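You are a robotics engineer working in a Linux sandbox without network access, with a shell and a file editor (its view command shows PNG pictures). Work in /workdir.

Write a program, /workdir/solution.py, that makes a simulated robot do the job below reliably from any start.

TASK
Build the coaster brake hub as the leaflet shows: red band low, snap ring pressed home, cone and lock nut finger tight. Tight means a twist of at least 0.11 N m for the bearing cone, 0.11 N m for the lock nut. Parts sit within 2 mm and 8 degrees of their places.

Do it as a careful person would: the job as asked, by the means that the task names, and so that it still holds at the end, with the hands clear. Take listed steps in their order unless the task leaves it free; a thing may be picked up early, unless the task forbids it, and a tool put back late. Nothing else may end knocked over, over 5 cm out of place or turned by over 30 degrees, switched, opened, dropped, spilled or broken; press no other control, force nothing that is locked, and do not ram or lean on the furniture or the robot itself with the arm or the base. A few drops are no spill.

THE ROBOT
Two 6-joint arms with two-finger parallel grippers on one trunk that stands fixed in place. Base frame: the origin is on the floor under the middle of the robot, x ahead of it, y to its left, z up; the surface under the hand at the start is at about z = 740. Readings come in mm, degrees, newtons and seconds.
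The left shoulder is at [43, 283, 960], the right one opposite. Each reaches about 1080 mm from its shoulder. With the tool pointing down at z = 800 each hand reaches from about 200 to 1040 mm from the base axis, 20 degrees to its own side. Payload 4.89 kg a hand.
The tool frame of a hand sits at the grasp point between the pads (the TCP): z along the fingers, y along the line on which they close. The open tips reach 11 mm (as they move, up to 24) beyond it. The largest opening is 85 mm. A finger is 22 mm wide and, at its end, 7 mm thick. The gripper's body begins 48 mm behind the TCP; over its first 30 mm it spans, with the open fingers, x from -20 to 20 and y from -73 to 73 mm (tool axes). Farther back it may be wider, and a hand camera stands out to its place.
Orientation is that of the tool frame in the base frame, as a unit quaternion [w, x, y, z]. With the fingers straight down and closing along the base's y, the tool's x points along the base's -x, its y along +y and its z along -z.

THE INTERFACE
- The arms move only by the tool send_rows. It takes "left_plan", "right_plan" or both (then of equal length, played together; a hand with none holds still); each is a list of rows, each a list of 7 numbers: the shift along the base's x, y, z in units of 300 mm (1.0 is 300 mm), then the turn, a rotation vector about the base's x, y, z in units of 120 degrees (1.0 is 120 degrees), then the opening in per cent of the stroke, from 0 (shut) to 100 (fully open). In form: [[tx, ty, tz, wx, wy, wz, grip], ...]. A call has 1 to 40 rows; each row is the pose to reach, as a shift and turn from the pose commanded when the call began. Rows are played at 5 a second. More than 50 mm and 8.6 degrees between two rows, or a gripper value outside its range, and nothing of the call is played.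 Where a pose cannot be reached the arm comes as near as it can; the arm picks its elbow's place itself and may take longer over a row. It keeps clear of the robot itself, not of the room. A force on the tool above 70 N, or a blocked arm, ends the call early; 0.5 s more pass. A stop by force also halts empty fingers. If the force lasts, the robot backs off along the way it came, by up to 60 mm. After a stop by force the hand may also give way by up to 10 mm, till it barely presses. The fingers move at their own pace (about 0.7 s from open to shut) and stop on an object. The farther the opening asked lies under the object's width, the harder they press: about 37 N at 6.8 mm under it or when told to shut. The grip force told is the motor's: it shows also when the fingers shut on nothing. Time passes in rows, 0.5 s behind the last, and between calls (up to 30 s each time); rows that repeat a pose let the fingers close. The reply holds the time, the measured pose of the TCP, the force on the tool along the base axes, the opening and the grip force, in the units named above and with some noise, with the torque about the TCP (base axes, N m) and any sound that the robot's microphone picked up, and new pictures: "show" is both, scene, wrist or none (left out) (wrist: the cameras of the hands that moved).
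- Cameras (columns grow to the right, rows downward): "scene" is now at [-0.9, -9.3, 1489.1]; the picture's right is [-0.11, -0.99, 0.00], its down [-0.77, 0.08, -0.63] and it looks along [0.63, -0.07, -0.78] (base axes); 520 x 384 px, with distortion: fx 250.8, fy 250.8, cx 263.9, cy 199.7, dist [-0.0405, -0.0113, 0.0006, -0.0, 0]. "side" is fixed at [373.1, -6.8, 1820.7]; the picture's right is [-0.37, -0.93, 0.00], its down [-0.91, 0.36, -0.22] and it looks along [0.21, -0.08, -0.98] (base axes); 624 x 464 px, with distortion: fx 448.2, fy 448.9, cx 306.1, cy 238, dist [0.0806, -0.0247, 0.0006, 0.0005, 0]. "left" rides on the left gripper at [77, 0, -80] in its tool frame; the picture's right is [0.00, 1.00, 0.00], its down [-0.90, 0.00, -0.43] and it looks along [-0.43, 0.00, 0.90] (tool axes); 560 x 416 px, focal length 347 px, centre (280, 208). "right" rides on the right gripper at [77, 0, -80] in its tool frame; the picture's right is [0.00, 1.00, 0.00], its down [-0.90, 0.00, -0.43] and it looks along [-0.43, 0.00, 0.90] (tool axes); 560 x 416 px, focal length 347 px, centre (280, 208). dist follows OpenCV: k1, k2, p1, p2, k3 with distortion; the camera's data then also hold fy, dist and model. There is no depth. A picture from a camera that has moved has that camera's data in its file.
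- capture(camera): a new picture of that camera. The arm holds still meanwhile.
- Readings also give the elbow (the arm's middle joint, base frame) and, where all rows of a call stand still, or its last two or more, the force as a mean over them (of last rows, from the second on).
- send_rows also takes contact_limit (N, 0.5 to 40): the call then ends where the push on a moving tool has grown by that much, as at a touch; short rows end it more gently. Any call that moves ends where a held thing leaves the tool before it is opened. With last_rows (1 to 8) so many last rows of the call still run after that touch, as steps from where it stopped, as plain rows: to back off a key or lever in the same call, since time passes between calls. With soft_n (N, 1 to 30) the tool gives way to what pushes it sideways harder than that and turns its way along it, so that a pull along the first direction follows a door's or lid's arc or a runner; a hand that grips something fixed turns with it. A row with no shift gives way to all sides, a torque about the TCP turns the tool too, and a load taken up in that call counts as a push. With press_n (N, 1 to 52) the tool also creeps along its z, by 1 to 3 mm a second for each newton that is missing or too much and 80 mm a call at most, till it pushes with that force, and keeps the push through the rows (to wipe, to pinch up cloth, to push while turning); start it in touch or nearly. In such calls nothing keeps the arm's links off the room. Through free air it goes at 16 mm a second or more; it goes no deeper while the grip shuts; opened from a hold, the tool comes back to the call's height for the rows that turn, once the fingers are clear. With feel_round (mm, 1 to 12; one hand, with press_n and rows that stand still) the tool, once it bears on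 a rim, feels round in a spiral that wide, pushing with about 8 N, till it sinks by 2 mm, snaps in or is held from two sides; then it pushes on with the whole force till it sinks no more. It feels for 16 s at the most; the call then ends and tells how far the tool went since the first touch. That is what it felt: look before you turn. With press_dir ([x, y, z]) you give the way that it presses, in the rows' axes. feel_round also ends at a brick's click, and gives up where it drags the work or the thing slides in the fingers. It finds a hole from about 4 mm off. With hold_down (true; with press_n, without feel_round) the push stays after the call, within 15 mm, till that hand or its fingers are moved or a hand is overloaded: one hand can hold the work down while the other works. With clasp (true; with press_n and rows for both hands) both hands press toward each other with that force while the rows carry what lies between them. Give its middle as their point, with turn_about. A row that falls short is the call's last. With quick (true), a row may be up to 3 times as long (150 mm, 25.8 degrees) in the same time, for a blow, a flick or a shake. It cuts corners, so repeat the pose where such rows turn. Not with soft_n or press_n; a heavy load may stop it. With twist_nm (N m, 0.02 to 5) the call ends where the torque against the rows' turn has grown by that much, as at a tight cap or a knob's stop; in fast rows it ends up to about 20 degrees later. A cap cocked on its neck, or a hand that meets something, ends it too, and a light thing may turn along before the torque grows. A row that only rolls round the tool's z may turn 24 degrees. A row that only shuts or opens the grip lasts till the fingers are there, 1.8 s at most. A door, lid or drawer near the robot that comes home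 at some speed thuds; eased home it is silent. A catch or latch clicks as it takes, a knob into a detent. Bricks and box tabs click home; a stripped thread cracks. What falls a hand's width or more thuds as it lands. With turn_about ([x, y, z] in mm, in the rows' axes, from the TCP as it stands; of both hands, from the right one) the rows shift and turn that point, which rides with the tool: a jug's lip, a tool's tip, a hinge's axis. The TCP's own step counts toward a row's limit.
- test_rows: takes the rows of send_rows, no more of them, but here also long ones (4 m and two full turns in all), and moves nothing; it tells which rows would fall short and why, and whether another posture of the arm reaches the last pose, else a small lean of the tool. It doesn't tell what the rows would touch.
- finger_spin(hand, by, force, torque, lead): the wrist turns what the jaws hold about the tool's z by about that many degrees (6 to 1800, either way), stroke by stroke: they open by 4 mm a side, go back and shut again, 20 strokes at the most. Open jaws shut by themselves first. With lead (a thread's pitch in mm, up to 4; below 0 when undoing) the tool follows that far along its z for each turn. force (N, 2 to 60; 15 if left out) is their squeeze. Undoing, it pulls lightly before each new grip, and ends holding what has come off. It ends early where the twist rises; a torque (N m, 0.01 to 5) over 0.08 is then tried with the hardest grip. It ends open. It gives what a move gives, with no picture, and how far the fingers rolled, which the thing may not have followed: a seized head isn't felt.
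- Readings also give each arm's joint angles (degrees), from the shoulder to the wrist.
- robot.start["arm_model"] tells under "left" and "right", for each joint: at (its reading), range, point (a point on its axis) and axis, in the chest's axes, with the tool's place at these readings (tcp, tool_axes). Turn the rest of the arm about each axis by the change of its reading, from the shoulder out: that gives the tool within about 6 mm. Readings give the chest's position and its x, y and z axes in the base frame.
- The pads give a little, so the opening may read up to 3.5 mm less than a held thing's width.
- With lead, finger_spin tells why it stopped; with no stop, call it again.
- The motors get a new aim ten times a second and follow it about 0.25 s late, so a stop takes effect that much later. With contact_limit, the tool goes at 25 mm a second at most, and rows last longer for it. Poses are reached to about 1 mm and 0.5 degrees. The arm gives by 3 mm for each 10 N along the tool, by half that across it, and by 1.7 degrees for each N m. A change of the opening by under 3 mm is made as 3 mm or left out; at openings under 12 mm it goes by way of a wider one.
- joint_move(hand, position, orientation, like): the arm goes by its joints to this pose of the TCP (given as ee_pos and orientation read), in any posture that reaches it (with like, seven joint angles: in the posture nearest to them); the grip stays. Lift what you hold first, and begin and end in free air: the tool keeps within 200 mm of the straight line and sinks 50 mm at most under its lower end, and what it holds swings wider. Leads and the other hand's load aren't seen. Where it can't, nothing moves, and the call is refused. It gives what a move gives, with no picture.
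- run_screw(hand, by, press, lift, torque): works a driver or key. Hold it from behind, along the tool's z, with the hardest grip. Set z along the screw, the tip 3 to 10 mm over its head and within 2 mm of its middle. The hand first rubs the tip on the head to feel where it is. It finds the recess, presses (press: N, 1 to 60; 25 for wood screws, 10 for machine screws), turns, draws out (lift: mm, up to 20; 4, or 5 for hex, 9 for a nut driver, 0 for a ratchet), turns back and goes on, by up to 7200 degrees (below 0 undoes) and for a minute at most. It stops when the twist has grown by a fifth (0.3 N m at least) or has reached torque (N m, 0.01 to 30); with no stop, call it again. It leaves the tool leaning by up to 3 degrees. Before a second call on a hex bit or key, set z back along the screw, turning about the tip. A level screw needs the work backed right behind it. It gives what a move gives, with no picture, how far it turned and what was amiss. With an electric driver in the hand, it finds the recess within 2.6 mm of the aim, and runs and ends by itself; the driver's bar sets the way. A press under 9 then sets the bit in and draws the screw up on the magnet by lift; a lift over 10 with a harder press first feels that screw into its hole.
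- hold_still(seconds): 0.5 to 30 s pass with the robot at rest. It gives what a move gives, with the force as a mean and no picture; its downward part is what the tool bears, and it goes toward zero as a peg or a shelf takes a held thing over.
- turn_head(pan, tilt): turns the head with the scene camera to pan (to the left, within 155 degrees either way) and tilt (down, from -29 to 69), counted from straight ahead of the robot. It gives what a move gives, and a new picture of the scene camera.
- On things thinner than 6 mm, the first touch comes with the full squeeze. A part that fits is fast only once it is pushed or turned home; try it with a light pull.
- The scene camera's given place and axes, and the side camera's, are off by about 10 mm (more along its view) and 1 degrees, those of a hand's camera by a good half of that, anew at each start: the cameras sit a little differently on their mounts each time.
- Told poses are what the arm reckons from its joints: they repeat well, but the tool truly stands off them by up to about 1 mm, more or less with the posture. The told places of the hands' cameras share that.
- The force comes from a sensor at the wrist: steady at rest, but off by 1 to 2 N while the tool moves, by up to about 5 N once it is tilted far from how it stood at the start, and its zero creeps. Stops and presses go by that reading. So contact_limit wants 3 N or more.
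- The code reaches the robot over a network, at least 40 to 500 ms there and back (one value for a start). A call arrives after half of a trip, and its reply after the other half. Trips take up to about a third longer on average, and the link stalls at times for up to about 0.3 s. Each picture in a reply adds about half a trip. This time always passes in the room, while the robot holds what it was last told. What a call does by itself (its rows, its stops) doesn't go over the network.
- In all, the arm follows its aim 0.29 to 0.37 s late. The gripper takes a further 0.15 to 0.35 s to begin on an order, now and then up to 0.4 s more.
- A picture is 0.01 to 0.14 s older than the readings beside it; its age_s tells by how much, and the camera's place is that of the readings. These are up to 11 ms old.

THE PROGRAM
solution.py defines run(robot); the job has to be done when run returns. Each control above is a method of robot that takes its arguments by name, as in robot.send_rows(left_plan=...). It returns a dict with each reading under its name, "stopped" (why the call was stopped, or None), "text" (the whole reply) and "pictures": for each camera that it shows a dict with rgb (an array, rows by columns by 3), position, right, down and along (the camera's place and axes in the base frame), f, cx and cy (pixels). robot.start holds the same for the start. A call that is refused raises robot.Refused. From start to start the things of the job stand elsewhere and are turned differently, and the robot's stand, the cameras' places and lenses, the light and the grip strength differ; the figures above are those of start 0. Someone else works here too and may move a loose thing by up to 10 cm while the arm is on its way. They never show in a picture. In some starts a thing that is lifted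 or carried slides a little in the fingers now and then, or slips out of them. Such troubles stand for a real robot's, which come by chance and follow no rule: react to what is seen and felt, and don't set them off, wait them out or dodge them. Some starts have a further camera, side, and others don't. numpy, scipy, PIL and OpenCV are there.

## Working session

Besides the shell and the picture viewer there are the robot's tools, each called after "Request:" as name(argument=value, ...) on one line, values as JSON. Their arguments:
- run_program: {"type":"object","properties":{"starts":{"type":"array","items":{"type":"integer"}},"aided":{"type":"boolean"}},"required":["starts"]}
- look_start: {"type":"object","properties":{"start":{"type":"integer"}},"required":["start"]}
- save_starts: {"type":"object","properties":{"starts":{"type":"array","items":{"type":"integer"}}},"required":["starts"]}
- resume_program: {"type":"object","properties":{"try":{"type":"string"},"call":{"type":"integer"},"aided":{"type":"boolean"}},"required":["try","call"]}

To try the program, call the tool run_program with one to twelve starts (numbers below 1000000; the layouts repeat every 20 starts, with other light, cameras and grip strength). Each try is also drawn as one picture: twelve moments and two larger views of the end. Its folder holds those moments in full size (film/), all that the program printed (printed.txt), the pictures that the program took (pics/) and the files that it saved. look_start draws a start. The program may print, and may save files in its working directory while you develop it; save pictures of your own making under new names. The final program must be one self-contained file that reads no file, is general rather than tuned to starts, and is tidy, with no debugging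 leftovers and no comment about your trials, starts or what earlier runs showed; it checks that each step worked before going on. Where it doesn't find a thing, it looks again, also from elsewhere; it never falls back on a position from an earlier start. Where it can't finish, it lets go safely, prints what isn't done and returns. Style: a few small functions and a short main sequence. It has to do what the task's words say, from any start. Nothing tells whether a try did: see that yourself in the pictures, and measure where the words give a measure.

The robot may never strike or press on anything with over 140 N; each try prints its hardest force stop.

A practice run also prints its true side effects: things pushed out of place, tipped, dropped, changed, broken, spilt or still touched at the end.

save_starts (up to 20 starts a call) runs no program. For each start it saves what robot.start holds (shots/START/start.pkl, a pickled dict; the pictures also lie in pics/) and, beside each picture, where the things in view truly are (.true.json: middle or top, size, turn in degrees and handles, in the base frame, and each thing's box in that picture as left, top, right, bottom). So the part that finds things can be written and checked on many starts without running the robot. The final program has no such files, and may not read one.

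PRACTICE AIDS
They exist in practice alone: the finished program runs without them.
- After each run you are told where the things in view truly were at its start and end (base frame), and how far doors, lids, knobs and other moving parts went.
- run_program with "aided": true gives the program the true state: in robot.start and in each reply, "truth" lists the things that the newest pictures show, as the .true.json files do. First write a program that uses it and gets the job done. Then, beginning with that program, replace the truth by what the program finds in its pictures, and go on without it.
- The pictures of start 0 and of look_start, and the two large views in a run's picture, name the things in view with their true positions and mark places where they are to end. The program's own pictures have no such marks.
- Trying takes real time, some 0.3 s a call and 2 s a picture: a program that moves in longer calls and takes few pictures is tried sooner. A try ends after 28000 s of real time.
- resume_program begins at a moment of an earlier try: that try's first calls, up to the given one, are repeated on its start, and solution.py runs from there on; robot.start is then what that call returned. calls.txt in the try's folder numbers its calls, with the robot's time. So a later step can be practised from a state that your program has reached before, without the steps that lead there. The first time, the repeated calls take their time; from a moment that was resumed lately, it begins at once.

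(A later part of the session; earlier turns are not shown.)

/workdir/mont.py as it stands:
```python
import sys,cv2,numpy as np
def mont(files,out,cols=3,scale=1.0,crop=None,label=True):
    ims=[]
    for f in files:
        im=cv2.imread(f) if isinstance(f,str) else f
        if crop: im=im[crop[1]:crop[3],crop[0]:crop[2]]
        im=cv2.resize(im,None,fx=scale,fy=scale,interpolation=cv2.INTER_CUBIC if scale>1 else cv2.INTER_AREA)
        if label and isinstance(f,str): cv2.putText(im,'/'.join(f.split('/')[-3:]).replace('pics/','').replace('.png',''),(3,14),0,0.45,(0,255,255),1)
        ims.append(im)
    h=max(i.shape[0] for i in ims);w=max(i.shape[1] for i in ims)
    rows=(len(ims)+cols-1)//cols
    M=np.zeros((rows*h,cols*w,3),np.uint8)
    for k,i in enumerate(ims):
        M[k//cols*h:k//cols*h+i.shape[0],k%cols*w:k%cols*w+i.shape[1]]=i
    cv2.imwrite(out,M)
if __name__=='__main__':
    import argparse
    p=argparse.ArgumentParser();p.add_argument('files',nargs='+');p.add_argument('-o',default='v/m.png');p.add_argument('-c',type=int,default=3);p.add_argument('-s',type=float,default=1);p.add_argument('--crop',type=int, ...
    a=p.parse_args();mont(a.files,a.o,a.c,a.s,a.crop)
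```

```bash
cd /workdir && cat src/g_bench.py
```

```text
# ---------------------------------------------------------------- looking and fetching

# Hand poses from which an arm sees its side of the table: x, y, yaw (both mirrored for the right arm) and pitch.
OVERVIEW = [(440, 430, 0, -10), (420, 120, 0, -12), (590, 50, 20, -12), (600, 230, 85, -5), (560, 300, -30, 20),
            (600, 330, -90, 0), (640, 490, -15, -15), (800, 420, 10, -15), (790, 230, -50, -5), (740, 80, 15, -8)]
AXLE_TOP = TABLE + SHAPES["fixture"].high[2]


def view_pose(target, distance, yaw, pitch):
    """The hand pose that has the target a little above the middle of its picture."""
    T = hand_pose((0, 0, 0), yaw, pitch)
    camera = T @ CAMERA @ turn(4 * X)
    return shifted(T, target - distance * camera[:3, 2] - camera[:3, 3])


class Bench:
    """The two arms, and what is known about the things in front of them."""

    def __init__(self, robot):
        self.arms = [Arm(robot, side) for side in ("left", "right")]
        self.furniture, self.loose, self.built = [], [], []
        self.fixture = self.table = None

    def bodies(self, but=None):
        return [body for body in self.furniture + self.loose + self.built if body is not but]

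    def park(self, but=None):
        for arm in self.arms:
            home = hand_pose((380, 560 * arm.sign, 1100), 0)
            if arm is not but and np.linalg.norm(arm.aim - home) > 5:
                arm.travel(home, self.bodies())

    def overview(self, arm, height=1045):
        self.park(but=arm)
        arm.grip(85)
        views = []
        for x, y, yaw, pitch in OVERVIEW:
            goal = hand_pose((x, y * arm.sign, height), yaw * arm.sign, pitch)
            if arm.room([goal], self.bodies())[0] > 10:
                arm.travel(goal, self.bodies())
                views.append(arm.photo())
        return views

    def look(self, arm, target, count=2, distance=190, pitches=(-25, -10, 5), lowest=830):
        """Pictures of a place from directions that differ, with nothing in between."""
        self.park(but=arm)
        bodies, views = self.bodies(), []
        poses = [view_pose(target, distance + back, yaw, pitch) for back in (0, 35, 80) for pitch in pitches for yaw in range(-120, 121, 30)]
        poses = [T for T, gap in zip(poses, arm.room(poses, bodies)) if gap > 10 and T[2, 3] > lowest + 20]
        eyes = np.array([(T @ CAMERA)[:3, 3] for T in poses]).reshape(-1, 3)
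        around = target + np.c_[polar(12, np.arange(0, 360, 60)), np.zeros(6)]
        others = [body for body in bodies if body.distance(target[None])[0] > 12]
        hidden = np.array([sum(body.hides(around, eye).mean() for body in others) for eye in eyes])
        for _ in range(count):
            spread = np.min([angle(eyes - target, view.eye - target) for view in views], 0) if views else -angle(eyes - target, Z) / 2
            effort = np.array([np.linalg.norm(rotvec(T @ inv(arm.aim))) for T in poses])
            merit = 1.5 * np.minimum(spread, 30) - effort / 6 - np.linalg.norm(eyes - target, axis=1) / 4 - 60 * hidden
            goal = next((poses[k] for k in np.argsort(-merit)[:8] if arm.route(poses[k], bodies)), None)
            if goal is None:
                raise Failed("the %s arm finds no place to look from" % arm.side)
            arm.travel(goal, bodies)
            views.append(arm.photo())
        return views

    def survey(self):
        """Calibrates the cameras, finds everything, and brings both arms to agree on where the axle is."""
        views = []
        for arm in self.arms:
            views.append(self.overview(arm))
            calibrate(arm, views[-1])
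        self.table = find_table(views[0] + views[1])
        self.furniture = find_furniture(views[0] + views[1], self.table)
        self.fixture = self.furniture[2]
        self.take_stock(views[0] + views[1])
        for arm, far in zip(self.arms[::-1], views[::-1]):
            near = self.look(arm, self.fixture.T[:3, 3] + 80 * Z, 5, 170, (-20, 0, 20))
            calibrate(arm, far + near)
            seen = Body("fixture", self.fixture.T)
            share = fit(seen, near, freedom([3, 3, 3], [0, 0, 1]), self.loose)
            if share < 0.25:
                raise Failed("the axle is not to be seen clearly")
            arm.bias = (self.fixture.T - seen.T)[:3, 3]
            arm.aim, arm.T = shifted(arm.aim, arm.bias), shifted(arm.T, arm.bias)
            note(arm.side, 0, arm.mount); note('  fixture %.2f' % share, seen.T[:3, 3], 'bias', arm.bias)  #dev

    def take_stock(self, views):
        """Finds all parts that are not built in yet."""
        self.loose, wanted = [], [step.kind for step in STEPS[len(self.built):]]
        for board in self.furniture[:2]:
            for kind, seat in SEATS[board.kind]:
                part = Body(kind, board.T @ pose(seat))
                if kind in wanted and not missing(part, views, self.bodies()):
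                    wanted.remove(kind)
                    self.loose.append(part)
                note('  seat', kind, np.array(getattr(part, 'last', 0)))  #dev
        for kind in sorted(wanted, key=lambda kind: -SHAPES[kind].radius):
            part, merit = search(kind, views, self.bodies(), self.table)
            if merit > 0.85:
                self.loose.append(part)
            note('  found', kind, '%.2f' % merit, *((part.middle, 'tilt %.0f' % angle(part.T[:3, 2], Z)) if part else ()))  #dev

    def nearer_arm(self, point):
        return self.arms[0] if point[1] > 30 else self.arms[1]

    def inspect(self, part):
        """Takes a close look at a part and its neighbours."""
        views = self.look(self.nearer_arm(part.middle), part.middle)
        found, merit = recognise(part.kind, views, part.middle, self.bodies(but=part), guess=part.T)
        note('  inspect %.2f' % merit, found.middle, found.middle - part.middle, 'tilt %.1f' % angle(found.T[:3, 2], Z), 'yaw %.0f' % heading(found.T[:3, 0]), ['%.2f/%d' % (m, angle(b.T[:3, 2], Z)) for b, m in found.alts[1:5]])  #dev
        if merit < 0.8:
            raise Failed("the %s is no longer where it was" % part.kind)
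        part.T = found.T
        if part.kind == "hub sprocket":
            fit_spin(part, views, self.bodies(but=part), SPINS[part.kind])
        for other in self.loose:
            if other is not part and np.linalg.norm(other.middle - part.middle) < 130 and missing(other, views, self.bodies(but=other)):
                raise Failed("the %s is no longer where it was" % other.kind)
        return views

    def free_spots(self, near):
        """Places on the table or a board with much room around them."""
        spots = ground(GRID[::13, ::13][(self.table[::13, ::13] > 70)], self.furniture)
        spots = spots[(abs(spots[:, 0] - 560) < 190) & (abs(spots[:, 1]) < 480)]
        rims = spots[:, None] + np.c_[polar(40, np.arange(0, 360, 30)), np.zeros(12)]
        spots = spots[(ground(rims, self.furniture)[..., 2] == spots[:, 2:]).all(1)]
        board = self.furniture[1]
        room = np.min([body.distance(spots) for body in self.bodies(but=board)]
                      + [peg.distance(apply(inv(board.T), spots)) for peg in board.shape.layers[1:]], 0)
        merit, chosen = np.where(room > 35, np.minimum(room, 110) - np.linalg.norm(spots - near, axis=1) / 10, -999), []
        while len(chosen) < 4 and merit.max() > -999:
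            chosen.append(spots[merit.argmax()])
            merit[np.linalg.norm(spots - chosen[-1], axis=1) < 90] = -999
        return chosen

    def way_to_stand(self, part):
        """A way to stand a part up on a free spot or, failing that, to lay it down there with its top toward the robot."""
        def on_spots(turns):
            return [shifted(T, spot - apply(T, part.shape.middle) * [1, 1, 0] - apply(T, part.shape.points)[:, 2].min() * Z)
                    for spot in spots for T in turns]

        spots = self.free_spots(part.middle)
        spins = [turn(a * Z) for a in ((0, 180) if part.kind == "brake shoe" else range(0, 360, 15))]
        yaws = [turn(a * Z) for a in range(0, 360, 30)]
        facing = [turn(a * Z) for a in (150, 180, 210)]
        lying = [turn(-heading(part.T[:3, 2]) * Z) @ pose(axes=part.T[:3, :3])]
        if part.T[2, 2] < -0.5:
            lying = [turn(LYING[part.kind][0] * Y) @ spin for spin in spins]
        for turns in (yaws, [yaw @ turn(13 * Y) @ spin for yaw in yaws for spin in spins], [yaw @ T for yaw in facing for T in lying]):
            way = spots and plan(self.arms, part, on_spots(turns), self.bodies(but=part))
            if way:
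                return way
        raise Failed("the %s cannot be gripped where it is" % part.kind)

    def pick(self, part, way, views):
        arm, grasp, others = way.arm, way.grasp, self.bodies(but=part)
        note('  plan', arm.side, 'pitch', grasp.pitch, 'side', grasp.side, 'held', way.held[:3, 3], 'yaws %.0f %.0f' % (heading(-(way.start @ inv(way.held))[:3, 0]), heading(-(way.goal @ inv(way.held))[:3, 0])), 'tilts %.0f %.0f' % tuple(angle((T @ inv(way.held))[:3, 2], -Z) for T in (way.start, way.goal)), way.goal[:3, 3])  #dev
        self.park(but=arm)
        arm.grip(grasp.width + 9)
        part.T = way.start
        arm.travel(shifted(part.T @ inv(way.held), 40 * Z), self.bodies())
        view = arm.photo()
        if missing(part, [view], others):
            raise Failed("the %s is no longer where it was" % part.kind)
        share = fit(part, [view], freedom([0.7, 0.7, 0], [0, 0, 1]), others, (5, 3, 2, 1.5))
        note('  hover %.2f' % share, np.array(part.last), (part.T - way.start)[:3, 3])  #dev
        goal = part.T @ inv(way.held)
        arm.go(shifted(goal, 25 * Z))
        if arm.sink(goal[2, 3]) > 1.5:
            raise Failed("the fingers meet something beside the %s" % part.kind)
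        at = arm.T
        arm.grip(0)
        arm.opening = grasp.width - 8
        note('  grip', arm.width, (at - goal)[:3, 3], arm.force)  #dev
        if abs(arm.width - grasp.width) > 3.5:
            raise Failed("the %s is not between the fingers" % part.kind)
        arm.held = Body(part.kind, inv(at) @ part.T)
        arm.held.T = shifted(arm.held.T, (way.held - arm.held.T)[1, 3] * Y)
        self.loose.remove(part)
        arm.check(arm.line(shifted(arm.aim, 40 * Z), 4, contact_limit=25))

    def see_held(self, arm):
        """Measures how the part sits between the fingers now."""
        view = arm.photo()
        axes, start = view.tool[:3, :3], view.tool @ arm.held.T
        pivot = apply(view.tool, (tip_reach(arm.width) - 4) * Z)
        trials = []
        for x, z, lean in itertools.product((0, -2.5, 2.5), (0, 2.5, 5), (0, -8, 8)):
            part = Body(arm.held.kind, pose(axes @ [x, 0, z]) @ turn(lean * axes[:, 1], pivot) @ start)
            share = fit(part, [view], freedom([1, 0.5, 1], [0.3, 2, 0.3], axes))
            trials.append((share - 0.05 * bool(x or z or lean), part.T))
        share, T = max(trials, key=lambda trial: trial[0])
        note('  in hand %.2f (%.2f)' % (share, trials[0][0]), (T - start)[:3, 3] @ axes, rotvec(T @ inv(start)) @ axes, 'width', arm.width)  #dev
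        arm.held.T = inv(view.tool) @ T
        return view

    def let_go(self, arm, T):
        """Opens the fingers and draws them up. Returns the part, taken to be at T."""
        part, arm.held = Body(arm.held.kind, T), None
        arm.grip(arm.width + 8)
        arm.rise(15, 4)
        arm.rise(30)
        return part

    def set_down(self, arm, goal):
        arm.travel(shifted(goal @ inv(arm.held.T), 25 * Z), self.bodies())
        self.see_held(arm)
        tool = goal @ inv(arm.held.T)
        arm.go(shifted(tool, 6 * Z), 10)
        arm.sink(tool[2, 3] - 2, 1, 4)
        rest = goal if goal[2, 2] < 0.9 else pose(goal[:3, 3]) @ swing(goal[:3, 2], Z) @ pose(axes=goal[:3, :3])
        self.loose.append(self.let_go(arm, rest))

    def put_aside(self, arm):
        """Lifts the held part clear and stands it on a free spot."""
        arm.check(arm.line(shifted(arm.aim, max(AXLE_TOP + 10 - (arm.aim @ arm.held.T)[2, 3], 5) * Z), 6, contact_limit=25))
        goals = np.array([pose(spot) @ turn(a * Z) for spot in self.free_spots(arm.aim[:3, 3]) for a in range(0, 360, 30)])
        if not len(goals):
            raise Failed("there is no room to put the %s down" % arm.held.kind)
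        self.set_down(arm, goals[rate(arm, pose(2 * Z) @ goals @ inv(arm.held.T), self.bodies(), arm.width, 2).argmax()])

    def fetch(self, kind, goals, allowed):
        """Takes up a part of that kind so that it can go to one of the goals, standing it up first if need be."""
        for _ in range(5):
            parts = [part for part in self.loose if part.kind == kind]
            if not parts:
                raise Failed("no %s is to be seen" % kind)
            part = max(parts, key=lambda part: part.T[2, 2])
            views = self.inspect(part)
            way = plan(self.arms, part, goals, self.bodies(but=part), allowed) if part.T[2, 2] > 0.9 else None
            if way:
                self.pick(part, way, views)
                return way
            way = self.way_to_stand(part)
            self.pick(part, way, views)
            self.set_down(way.arm, way.goal)
        raise Failed("the %s does not stay upright" % kind)
```

```bash
cd /workdir && cat src/h_job.py; cat dev.py off.py show.py
```

```text
# ---------------------------------------------------------------- building

def over_axle(bench, way, seat, outward=0.0):
    """Carries the part over the axle and measures it. Returns the tool pose that has it upright on its seat."""
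    arm = way.arm
    arm.travel(shifted(seat @ inv(arm.held.T), (AXLE_TOP + 7 - seat[2, 3]) * Z + outward * seat[:3, 0]), bench.bodies())
    view = bench.see_held(arm)
    F = Body('fixture', bench.fixture.T, Shape((125, 155.3, 4.75), spacing=1)); s = fit(F, [view], freedom([1, 1, 0], [0, 0, 0]), [Body(arm.held.kind, view.tool @ arm.held.T)] + bench.built, (4, 3, 2, 1.5))  #dev
    note('  axle %.2f' % s, (F.T - bench.fixture.T)[:3, 3])  #dev
    return seat @ inv(arm.held.T)


def lower(arm, tool, mouth):
    """Lowers the held part till the tool is at that pose, lining it up again where its tight fit begins."""
    top = tool[2, 3] + AXLE_TOP + 3 - (tool @ arm.held.T)[2, 3]
    arm.go(shifted(tool, (top - tool[2, 3]) * Z), 10)
    for height in [tool[2, 3] + mouth] * bool(tool[2, 3] + mouth < top) + [tool[2, 3] - 1]:
        arm.settle(tool)
        for attempt in range(4):
            if arm.sink(height) < 2.6:
                break
            if attempt == 3:
                raise Failed("the %s does not go down" % arm.held.kind)
            if not arm.wiggle(tool):
                arm.play([arm.aim] * 2, press_n=4, feel_round=3, press_dir=[0, 0, -1])
                note('   feel', str(arm.reply['stopped'])[30:80], (arm.T - tool)[:3, 3], arm.force)  #dev
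            if arm.T[2, 3] < height + 1:
                break


def slide_on(bench, way, step, seat):
    """For a part that the fingers can follow all the way to its seat."""
    lower(way.arm, over_axle(bench, way, seat), step.mouth)


def drop_in(bench, way, step, seat):
    """For a ring whose seat lies in a cup: it is let go in the cup's mouth."""
    arm = way.arm
    tool = shifted(over_axle(bench, way, seat), step.above * Z)
    arm.go(shifted(tool, (arm.aim[2, 3] - tool[2, 3]) * Z), 10)
    arm.sink(tool[2, 3] + step.mouth)
    arm.settle(tool)
    free = arm.force[2]
    gap = arm.sink(tool[2, 3], 0.7, 4)
    if (gap > 1.2 or gap > 0.6 and arm.force[2] > free + 1.2) and not arm.wiggle(tool):
        raise Failed("the %s does not go down" % step.kind)


def lay_on(bench, way, step, seat):
    """A shoe goes down beside the brake cone, then in against it."""
    arm, outward = way.arm, seat[:3, 0]
    tool = over_axle(bench, way, seat, 6)
    arm.go(shifted(tool, 6 * outward + 25 * Z), 20)
    arm.go(shifted(tool, 2 * outward + 14 * Z), 4)
    arm.settle(shifted(tool, 2 * outward))
    arm.sink(tool[2, 3] + 2)
    r = arm.line(shifted(arm.aim, -4 * outward), 0.7, contact_limit=4)
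    note('   in', bool(r), (arm.T - tool)[:3, 3], arm.force)  #dev
    if abs(arm.sink(tool[2, 3] - 2, 0.7, 5) - 2) > 1.8:
        raise Failed("the brake shoe does not sit down")


def close_shoes(bench):
    """Pinches the two shoes together so that the shell can pass over them."""
    middle = bench.fixture.T @ pose((0, 0, 60))
    poses = np.array([middle @ hand_pose((0, 0, 0), yaw, pitch) @ pose((-4 * np.sign(pitch), 0, 5 - tip_reach(33)))
                      for pitch in (28, -28, 40, -40) for yaw in (0, 180, 15, 195, -15, 165)])
    merits = [rate(arm, poses, bench.bodies(), 44, 3) - np.arange(len(poses)) // 12 - (np.arange(len(poses)) % 6 > 1) / 2 for arm in bench.arms]
    arm, tool = bench.arms[np.max(merits, 1).argmax()], poses[np.max(merits, 0).argmax()]
    note('  pinch', arm.side, np.max(merits), np.max(merits, 0).argmax())  #dev
    bench.park(but=arm)
    arm.grip(46)
    arm.travel(shifted(tool, 30 * Z), bench.bodies())
    arm.sink(tool[2, 3])
    arm.settle(tool)
    arm.grip(31)
    note('  pinched', arm.width, arm.force)  #dev
    arm.grip(46)
    arm.rise(40)


def find_notches(bench):
    """Measures how the driver is turned, which the sprocket's tabs have to match."""
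    driver = next(part for part in bench.built if part.kind == "driver")
    views = bench.look(bench.nearer_arm(driver.middle), driver.middle + 20 * Z, 3, 150, (-20, -5, 10))
    seen = Body(driver.kind, driver.T)
    fit_spin(seen, views, bench.bodies(but=driver), range(0, 120, 8))
    driver.T = driver.T @ turn(heading((inv(driver.T) @ seen.T)[:3, 0]) * Z)


def press_home(bench, arm, seat):
    """Presses the snap ring down with the finger tips until it snaps."""
    arm.grip(36.5)
    tool = hand_pose(seat[:3, 3] + (5 + tip_reach(36.5)) * Z, heading(-arm.aim[:3, 0]))
    arm.go(shifted(tool, 2.5 * Z), 10)
    arm.settle(tool)
    arm.sink(tool[2, 3] - 2, 0.4, 4)
    for force in (15, 30, 42, 52):
        arm.play([arm.aim] * 10, press_n=force)
        note('   press', force, (arm.T - tool)[:3, 3], arm.force, arm.width, 'heard' in arm.reply['text'])  #dev
        if "snap" in arm.reply["text"] or "click" in arm.reply["text"]:
            arm.rise(40, 5)
            return
    arm.rise(40, 5)
    raise Failed("the snap ring does not snap")


def screw_down(bench, way, step, seat):
    """Slides the part down to where the thread takes it, and turns it finger tight."""
    arm = way.arm
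    tool = over_axle(bench, way, seat)
    lower(arm, shifted(tool, step.mouth * Z), 99)
    arm.sink(tool[2, 3], 0.7, 6)
    for _ in range(6):
        reply = arm.read(arm.robot.finger_spin(hand=arm.side, by=1800, force=15, torque=0.2, lead=1.5))
        arm.aim, arm.opening, arm.astray = arm.T, arm.width, True
        note('   spin', (arm.T - tool)[:3, 3], reply['stopped'], [l for l in reply['text'].split('\n') if 'rolled' in l or 'heard' in l])  #dev
        if "torque asked" in str(reply["stopped"]):
            return
    raise Failed("the %s does not get tight" % step.kind)


class Step:
    """A part, the height of its seat over the table, how it is put there, how far above the seat its tight fit begins,
    how far above the seat it is let go, and what has to be done first."""

    def __init__(self, kind, height, put=slide_on, mouth=999, above=0, first=None):
        self.kind, self.height, self.put, self.mouth, self.above, self.first = kind, height, put, mouth, above, first


STEPS = [
    Step("large dust cover", 34, mouth=13),
    Step("large ball ring", 38, mouth=9),
    Step("clutch spring", 56),
    Step("brake shoe", 45, lay_on),
    Step("brake shoe", 45, lay_on),
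    Step("clutch cone", 67, mouth=7),
    Step("hub shell", 38, mouth=33, first=close_shoes),
    Step("large ball ring", 104, drop_in, mouth=5, above=2.5),
    Step("driver", 83.5),
    Step("small dust cover", 113, mouth=13),
    Step("hub sprocket", 116, mouth=10, first=find_notches),
    Step("snap ring", 119.5, drop_in, mouth=5, above=2.3),
    Step("small ball ring", 120.7, drop_in, mouth=5, above=2),
    Step("bearing cone", 126.5, screw_down, mouth=9),
    Step("lock nut", 137.7, screw_down, mouth=10),
]


def seats(bench, step):
    """The poses in which the part may end."""
    frame, yaws = bench.fixture.T, range(0, 360, 15)
    if step.kind == "brake shoe":
        taken = [part.T[:3, 0] @ frame[:3, 1] for part in bench.built if part.kind == step.kind]
        yaws = [yaw for yaw in (90, -90) if all(yaw * side < 0 for side in taken)]
    if step.kind == "hub sprocket":
        driver = next(part for part in bench.built if part.kind == "driver")
        yaws = heading((inv(frame) @ driver.T)[:3, 0]) + np.array([0, 120, 240])
    return [frame @ pose(step.height * Z) @ turn(yaw * Z) for yaw in yaws]


def find_on_axle(bench, arm, part):
    """Looks for the part on its seat and on the axle above it. Returns it as seen, or None, and whether it is seated."""
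    others, trials = bench.bodies(but=part), []
    views = bench.look(arm, part.middle, 2, 160, (-5, 10, 25))
    for lift in np.arange(0, AXLE_TOP - part.T[2, 3], 4):
        seen = Body(part.kind, shifted(part.T, lift * Z))
        trials.append((fit(seen, views, freedom([1.5, 1.5, 2], [4, 4, 4]), others) - 0.05 * bool(lift), seen))
        if lift > 6 and trials[0][0] > 0.45:
            break
    share, seen = max(trials, key=lambda trial: trial[0])
    note('  seated %.2f' % share, np.array([t[0] for t in trials[:5]]), seen.middle - part.middle, rotvec(seen.T @ inv(part.T)), true_state(bench, part))  #dev
    if share < 0.3 or missing(seen, views, others):
        return None, False
    return seen, np.linalg.norm(seen.middle - part.middle) < 3.2 and angle(seen.T[:3, 2], Z) < 7


def install(bench, step):
    if step.first:
        step.first(bench)
    goals = [shifted(seat, step.above * Z) for seat in seats(bench, step)]
    way = bench.fetch(step.kind, goals, lambda grasp: grasp.pitch == grasp.side == 0 if step.put is screw_down else abs(grasp.pitch) < 45)
    seat = shifted(way.goal, -step.above * Z)
    step.put(bench, way, step, seat)
    part = bench.let_go(way.arm, seat)
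    bench.built.append(part)
    if step.kind == "snap ring":
        press_home(bench, way.arm, seat)
    if not any(find_on_axle(bench, arm, part)[1] for arm in (way.arm, bench.arms[way.arm is bench.arms[0]])):
        bench.built.remove(part)
        raise Failed("the %s is not on its seat" % step.kind)


def free_hands(bench):
    """Puts down what a hand still holds, and lifts the hands."""
    for arm in bench.arms:
        arm.play([arm.aim] * 3)
        if arm.holds():
            bench.put_aside(arm)
        arm.held = None
        if arm.aim[2, 3] < 1000:
            arm.grip(arm.width + 6)
            arm.rise(45, 6)


def recover(bench):
    """Frees the hands and finds everything anew."""
    free_hands(bench)
    bench.take_stock(bench.overview(bench.arms[0]) + bench.overview(bench.arms[1]))


def run(robot):
    robot = Rec(robot)  #dev
    bench = Bench(robot)
    bench.survey()
    finish(bench)


def finish(bench):
    troubles = 0
    while len(bench.built) < len(STEPS) and troubles < 4:
        step = STEPS[len(bench.built)]
        dump(bench, '%02d' % len(bench.built)); note('STEP', len(bench.built), step.kind, 't=%.0f' % max(a.reply['time_s'] for a in bench.arms))  #dev
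        try:
            install(bench, step)
        except Failed as trouble:
            print("Trouble:", trouble)
            note("TROUBLE", trouble)  #dev
            troubles += 1
            recover(bench)
    bench.park()

# ---------------------------------------------------------------- dev only
import pickle, time, os, sys
np.set_printoptions(precision=2, suppress=True, linewidth=160)
REC = []
def note(*a): print(*(['[%d]' % REC[0].n] if REC else []), *a, flush=True, file=REC[0].notes if REC else None)
class Rec:
    def __init__(s, robot):
        s.robot, s.start, s.Refused, s.n, s.last = robot, robot.start, robot.Refused, 0, robot.start
        s.log = open('log.txt', 'w'); s.notes = open('notes.txt', 'w'); s.t0 = time.time(); REC.append(s)
    def __getattr__(s, name):
        def call(**kw):
            r = getattr(s.robot, name)(**kw); s.n += 1
            side = kw.get('hand') or kw.get('camera') or ('left' if 'left_plan' in kw else 'right')
            if 'left_ee_pos' in r: s.last = r
            a = {k: (len(v) if k.endswith('_plan') else v) for k, v in kw.items()}
            extra = [l for l in r['text'].split('\n') if not l.startswith(('left_', 'right_', 'chest', 'head', 'time_s', 'left joints', 'right joints'))]
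            print(s.n, '%.0f' % (time.time() - s.t0), r.get('time_s'), name, a, *[r.get(side + k) for k in ('_ee_pos', '_width', '_contact_force', '_moment')], ' | '.join(extra)[:600], file=s.log, flush=True)
            if name == 'capture':
                pic = dict(r['pictures'][kw['camera']]); pic.update(side=side, width=s.last.get(side + '_width'), truth=r.get('truth'), n=s.n)
                pic['rgb'] = cv2.imencode('.png', pic['rgb'][..., ::-1])[1]
                os.makedirs('pk', exist_ok=True); pickle.dump(pic, open('pk/%04d.pkl' % s.n, 'wb'))
            return r
        return call
def true_state(bench, part):
    ts = bench.arms[0].robot.robot.capture(camera='scene').get('truth') if bench.arms[0].robot.start.get('truth') else None
    if ts is not None: bench.arms[0].robot.n += 1
    return [(t['centre'], t['yaw'], t['tilt'], t['foot_top_z']) for t in ts or [] if t['name'] == part.kind and np.linalg.norm(t['centre'] - part.middle) < 60]
def dump(bench, tag):
    d = dict(bench.__dict__); os.makedirs('st', exist_ok=True)
    d['arms'] = [{k: v for k, v in a.__dict__.items() if k not in ('robot', 'reply', 'held')} for a in bench.arms]
    for k in ('furniture', 'loose', 'built'): d[k] = [(b.kind, b.T) for b in d[k]]
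    d['fixture'] = bench.fixture.T
    pickle.dump(d, open('st/%s_%04d.pkl' % (tag, REC[0].n), 'wb'))
def restore(bench, f):
    d = pickle.load(open(f, 'rb'))
    for a, x in zip(bench.arms, d.pop('arms')): a.__dict__.update(x)
    for k in ('furniture', 'loose', 'built'): d[k] = [Body(*b) for b in d[k]]
    d['fixture'] = next(b for b in d['furniture'] if b.kind == 'fixture')
    bench.__dict__.update(d)
from core import *
import pickle,glob,json,os,re,time
from mont import mont
np.set_printoptions(precision=2, suppress=True, linewidth=160)
class FakeArm:
    def __init__(s,side): s.side=side; s.mount=np.zeros(6); s.bias=np.zeros(3); s.width=85; s.held=None; s.sign=1 if side=='left' else -1
def loadpic(f):
    p=pickle.load(open(f,'rb')); p['rgb']=cv2.imdecode(p['rgb'],1)[...,::-1]; return p
def mounts(d):
    m={}
    for l in open(d+('/notes.txt' if os.path.exists(d+'/notes.txt') else '/printed.txt')):
        r=re.match(r'(?:\[\d+\] )?(left|right) [^\[]*\[(.*)\]',l)
        if r and len(r[2].split())==6: m[r[1]]=np.array(r[2].split(),float)
    return m
def views(d,side=None,lo=0,hi=1e9,mount=None):
    arms={s:FakeArm(s) for s in ('left','right')}
    for s,m in (mount or mounts(d)).items(): arms[s].mount=m
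    out=[]
    for f in sorted(glob.glob(d+'/pk/*.pkl')):
        if not lo<=int(f[-8:-4])<=hi: continue
        p=loadpic(f)
        if p['side'] in arms and side in (None,p['side']):
            a=arms[p['side']]; a.width=p['width']; v=View(p,a); v.n=p['n']; v.truth=p['truth']; out.append(v)
    return out
def truth(s):
    T={}
    for f in glob.glob(f'/workdir/shots/{s%20}/pics/*.true.json'):
        for t in json.load(open(f))['things']: T[(t['name'],tuple(t['centre']))]=t
    return list(T.values())
def bgr(v,gamma=1): return np.clip(255*(v.rgb[...,::-1]/255.)**gamma,0,255).astype(np.uint8).copy()
def draw(v,bodies,at=None,half=60,sc=3,gamma=0.7,others=()):
    im=bgr(v,gamma)
    c=v.project(bodies[0].middle if at is None else np.array(at,float)) if half else np.array([280,208])
    hx,hy=(half,half) if half else (280,208)
    o=np.round(c-[hx,hy]); M=np.array([[sc,0,(0.5-o[0])*sc-0.5],[0,sc,(0.5-o[1])*sc-0.5]])
    im=cv2.warpAffine(im,M,(int(2*hx*sc),int(2*hy*sc)),flags=cv2.INTER_CUBIC)
    for b in bodies:
        p,t=b.shape.edges(apply(inv(b.T),v.eye)); p=apply(b.T,p); ok=~b.hides(p,v.eye)
        for o_ in list(others)+v.fingers: ok&=~o_.hides(p,v.eye)
        for u in v.project(p[ok])@M[:,:2].T+M[:,2]:
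            if abs(u).max()<5000: cv2.circle(im,tuple(np.int32(u*16)),12,(255,0,255),-1,cv2.LINE_AA,4)
    return im
def rundir(s): return f'/workdir/runs/008_start{s}' if s<20 else f'/workdir/runs/021_start{s}' if s<32 else f'/workdir/runs/022_start{s}'
def truth_run(s):
    T={}
    for f in sorted(glob.glob(rundir(s)+'/pk/*.pkl')):
        for t in pickle.load(open(f,'rb'))['truth'] or []: T[(t['name'],tuple(t['centre']))]=t
    return list(T.values()) or truth(s)
NAMES={'hub parts board':'parts board'}
def truth_bodies(s):
    out=[]
    for t in truth_run(s):
        k=NAMES.get(t['name'],t['name'])
        if k not in SHAPES: continue
        T=turn((t['yaw']+90*(k=='brake shoe'))*Z); b=Body(k,T); b.T=shifted(T,t['centre']-b.middle); b.T[2,3]=t['foot_top_z'][0]; b.tilt=t['tilt']; b.t=t; out.append(b)
    return out
def silh(b,v):
    c=v.project(b.middle); r=int(b.shape.radius*v.focal/np.linalg.norm(b.middle-v.eye)*1.5)+2
    u=np.stack(np.meshgrid(np.arange(-r,r+1),np.arange(-r,r+1)),-1).reshape(-1,2)+np.int32(c)
    u=u[v.inside(u)]
    m=np.zeros(v.rgb.shape[:2],np.uint8)
    if len(u):
        P=v.eye+v.rays(u)*(np.linalg.norm(b.middle-v.eye)+b.shape.radius*1.3); h=b.hides(P,v.eye)
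        for f in v.fingers: h&=~f.hides(P,v.eye)
        m[u[h,1],u[h,0]]=1
    return m
def survey(s):
    V=views(rundir(s))
    for side in ('left','right'):
        VV=[v for v in V if v.arm.side==side]; VV[0].arm.table_tint=table_tint(VV)
    return V
def showmat(v):
    M=v.materials; col={'table':(60,120,60),'wood':(120,180,200),'steel':(255,120,120),'brass':(0,255,255),'copper':(0,0,255)}
    return np.uint8(sum(M[k][...,None]*np.array(c) for k,c in col.items()))
from off import *
import sys
V=[v for v in views(sys.argv[1]) if str(v.n) in sys.argv[2:] or len(sys.argv)==2]
print([v.n for v in V])
ims=[bgr(v,0.7) for v in V]
for v,im in zip(V,ims): cv2.putText(im,str(v.n),(3,14),0,0.5,(0,255,255),1)
mont(ims,'v/m.png',3,1.0)
```

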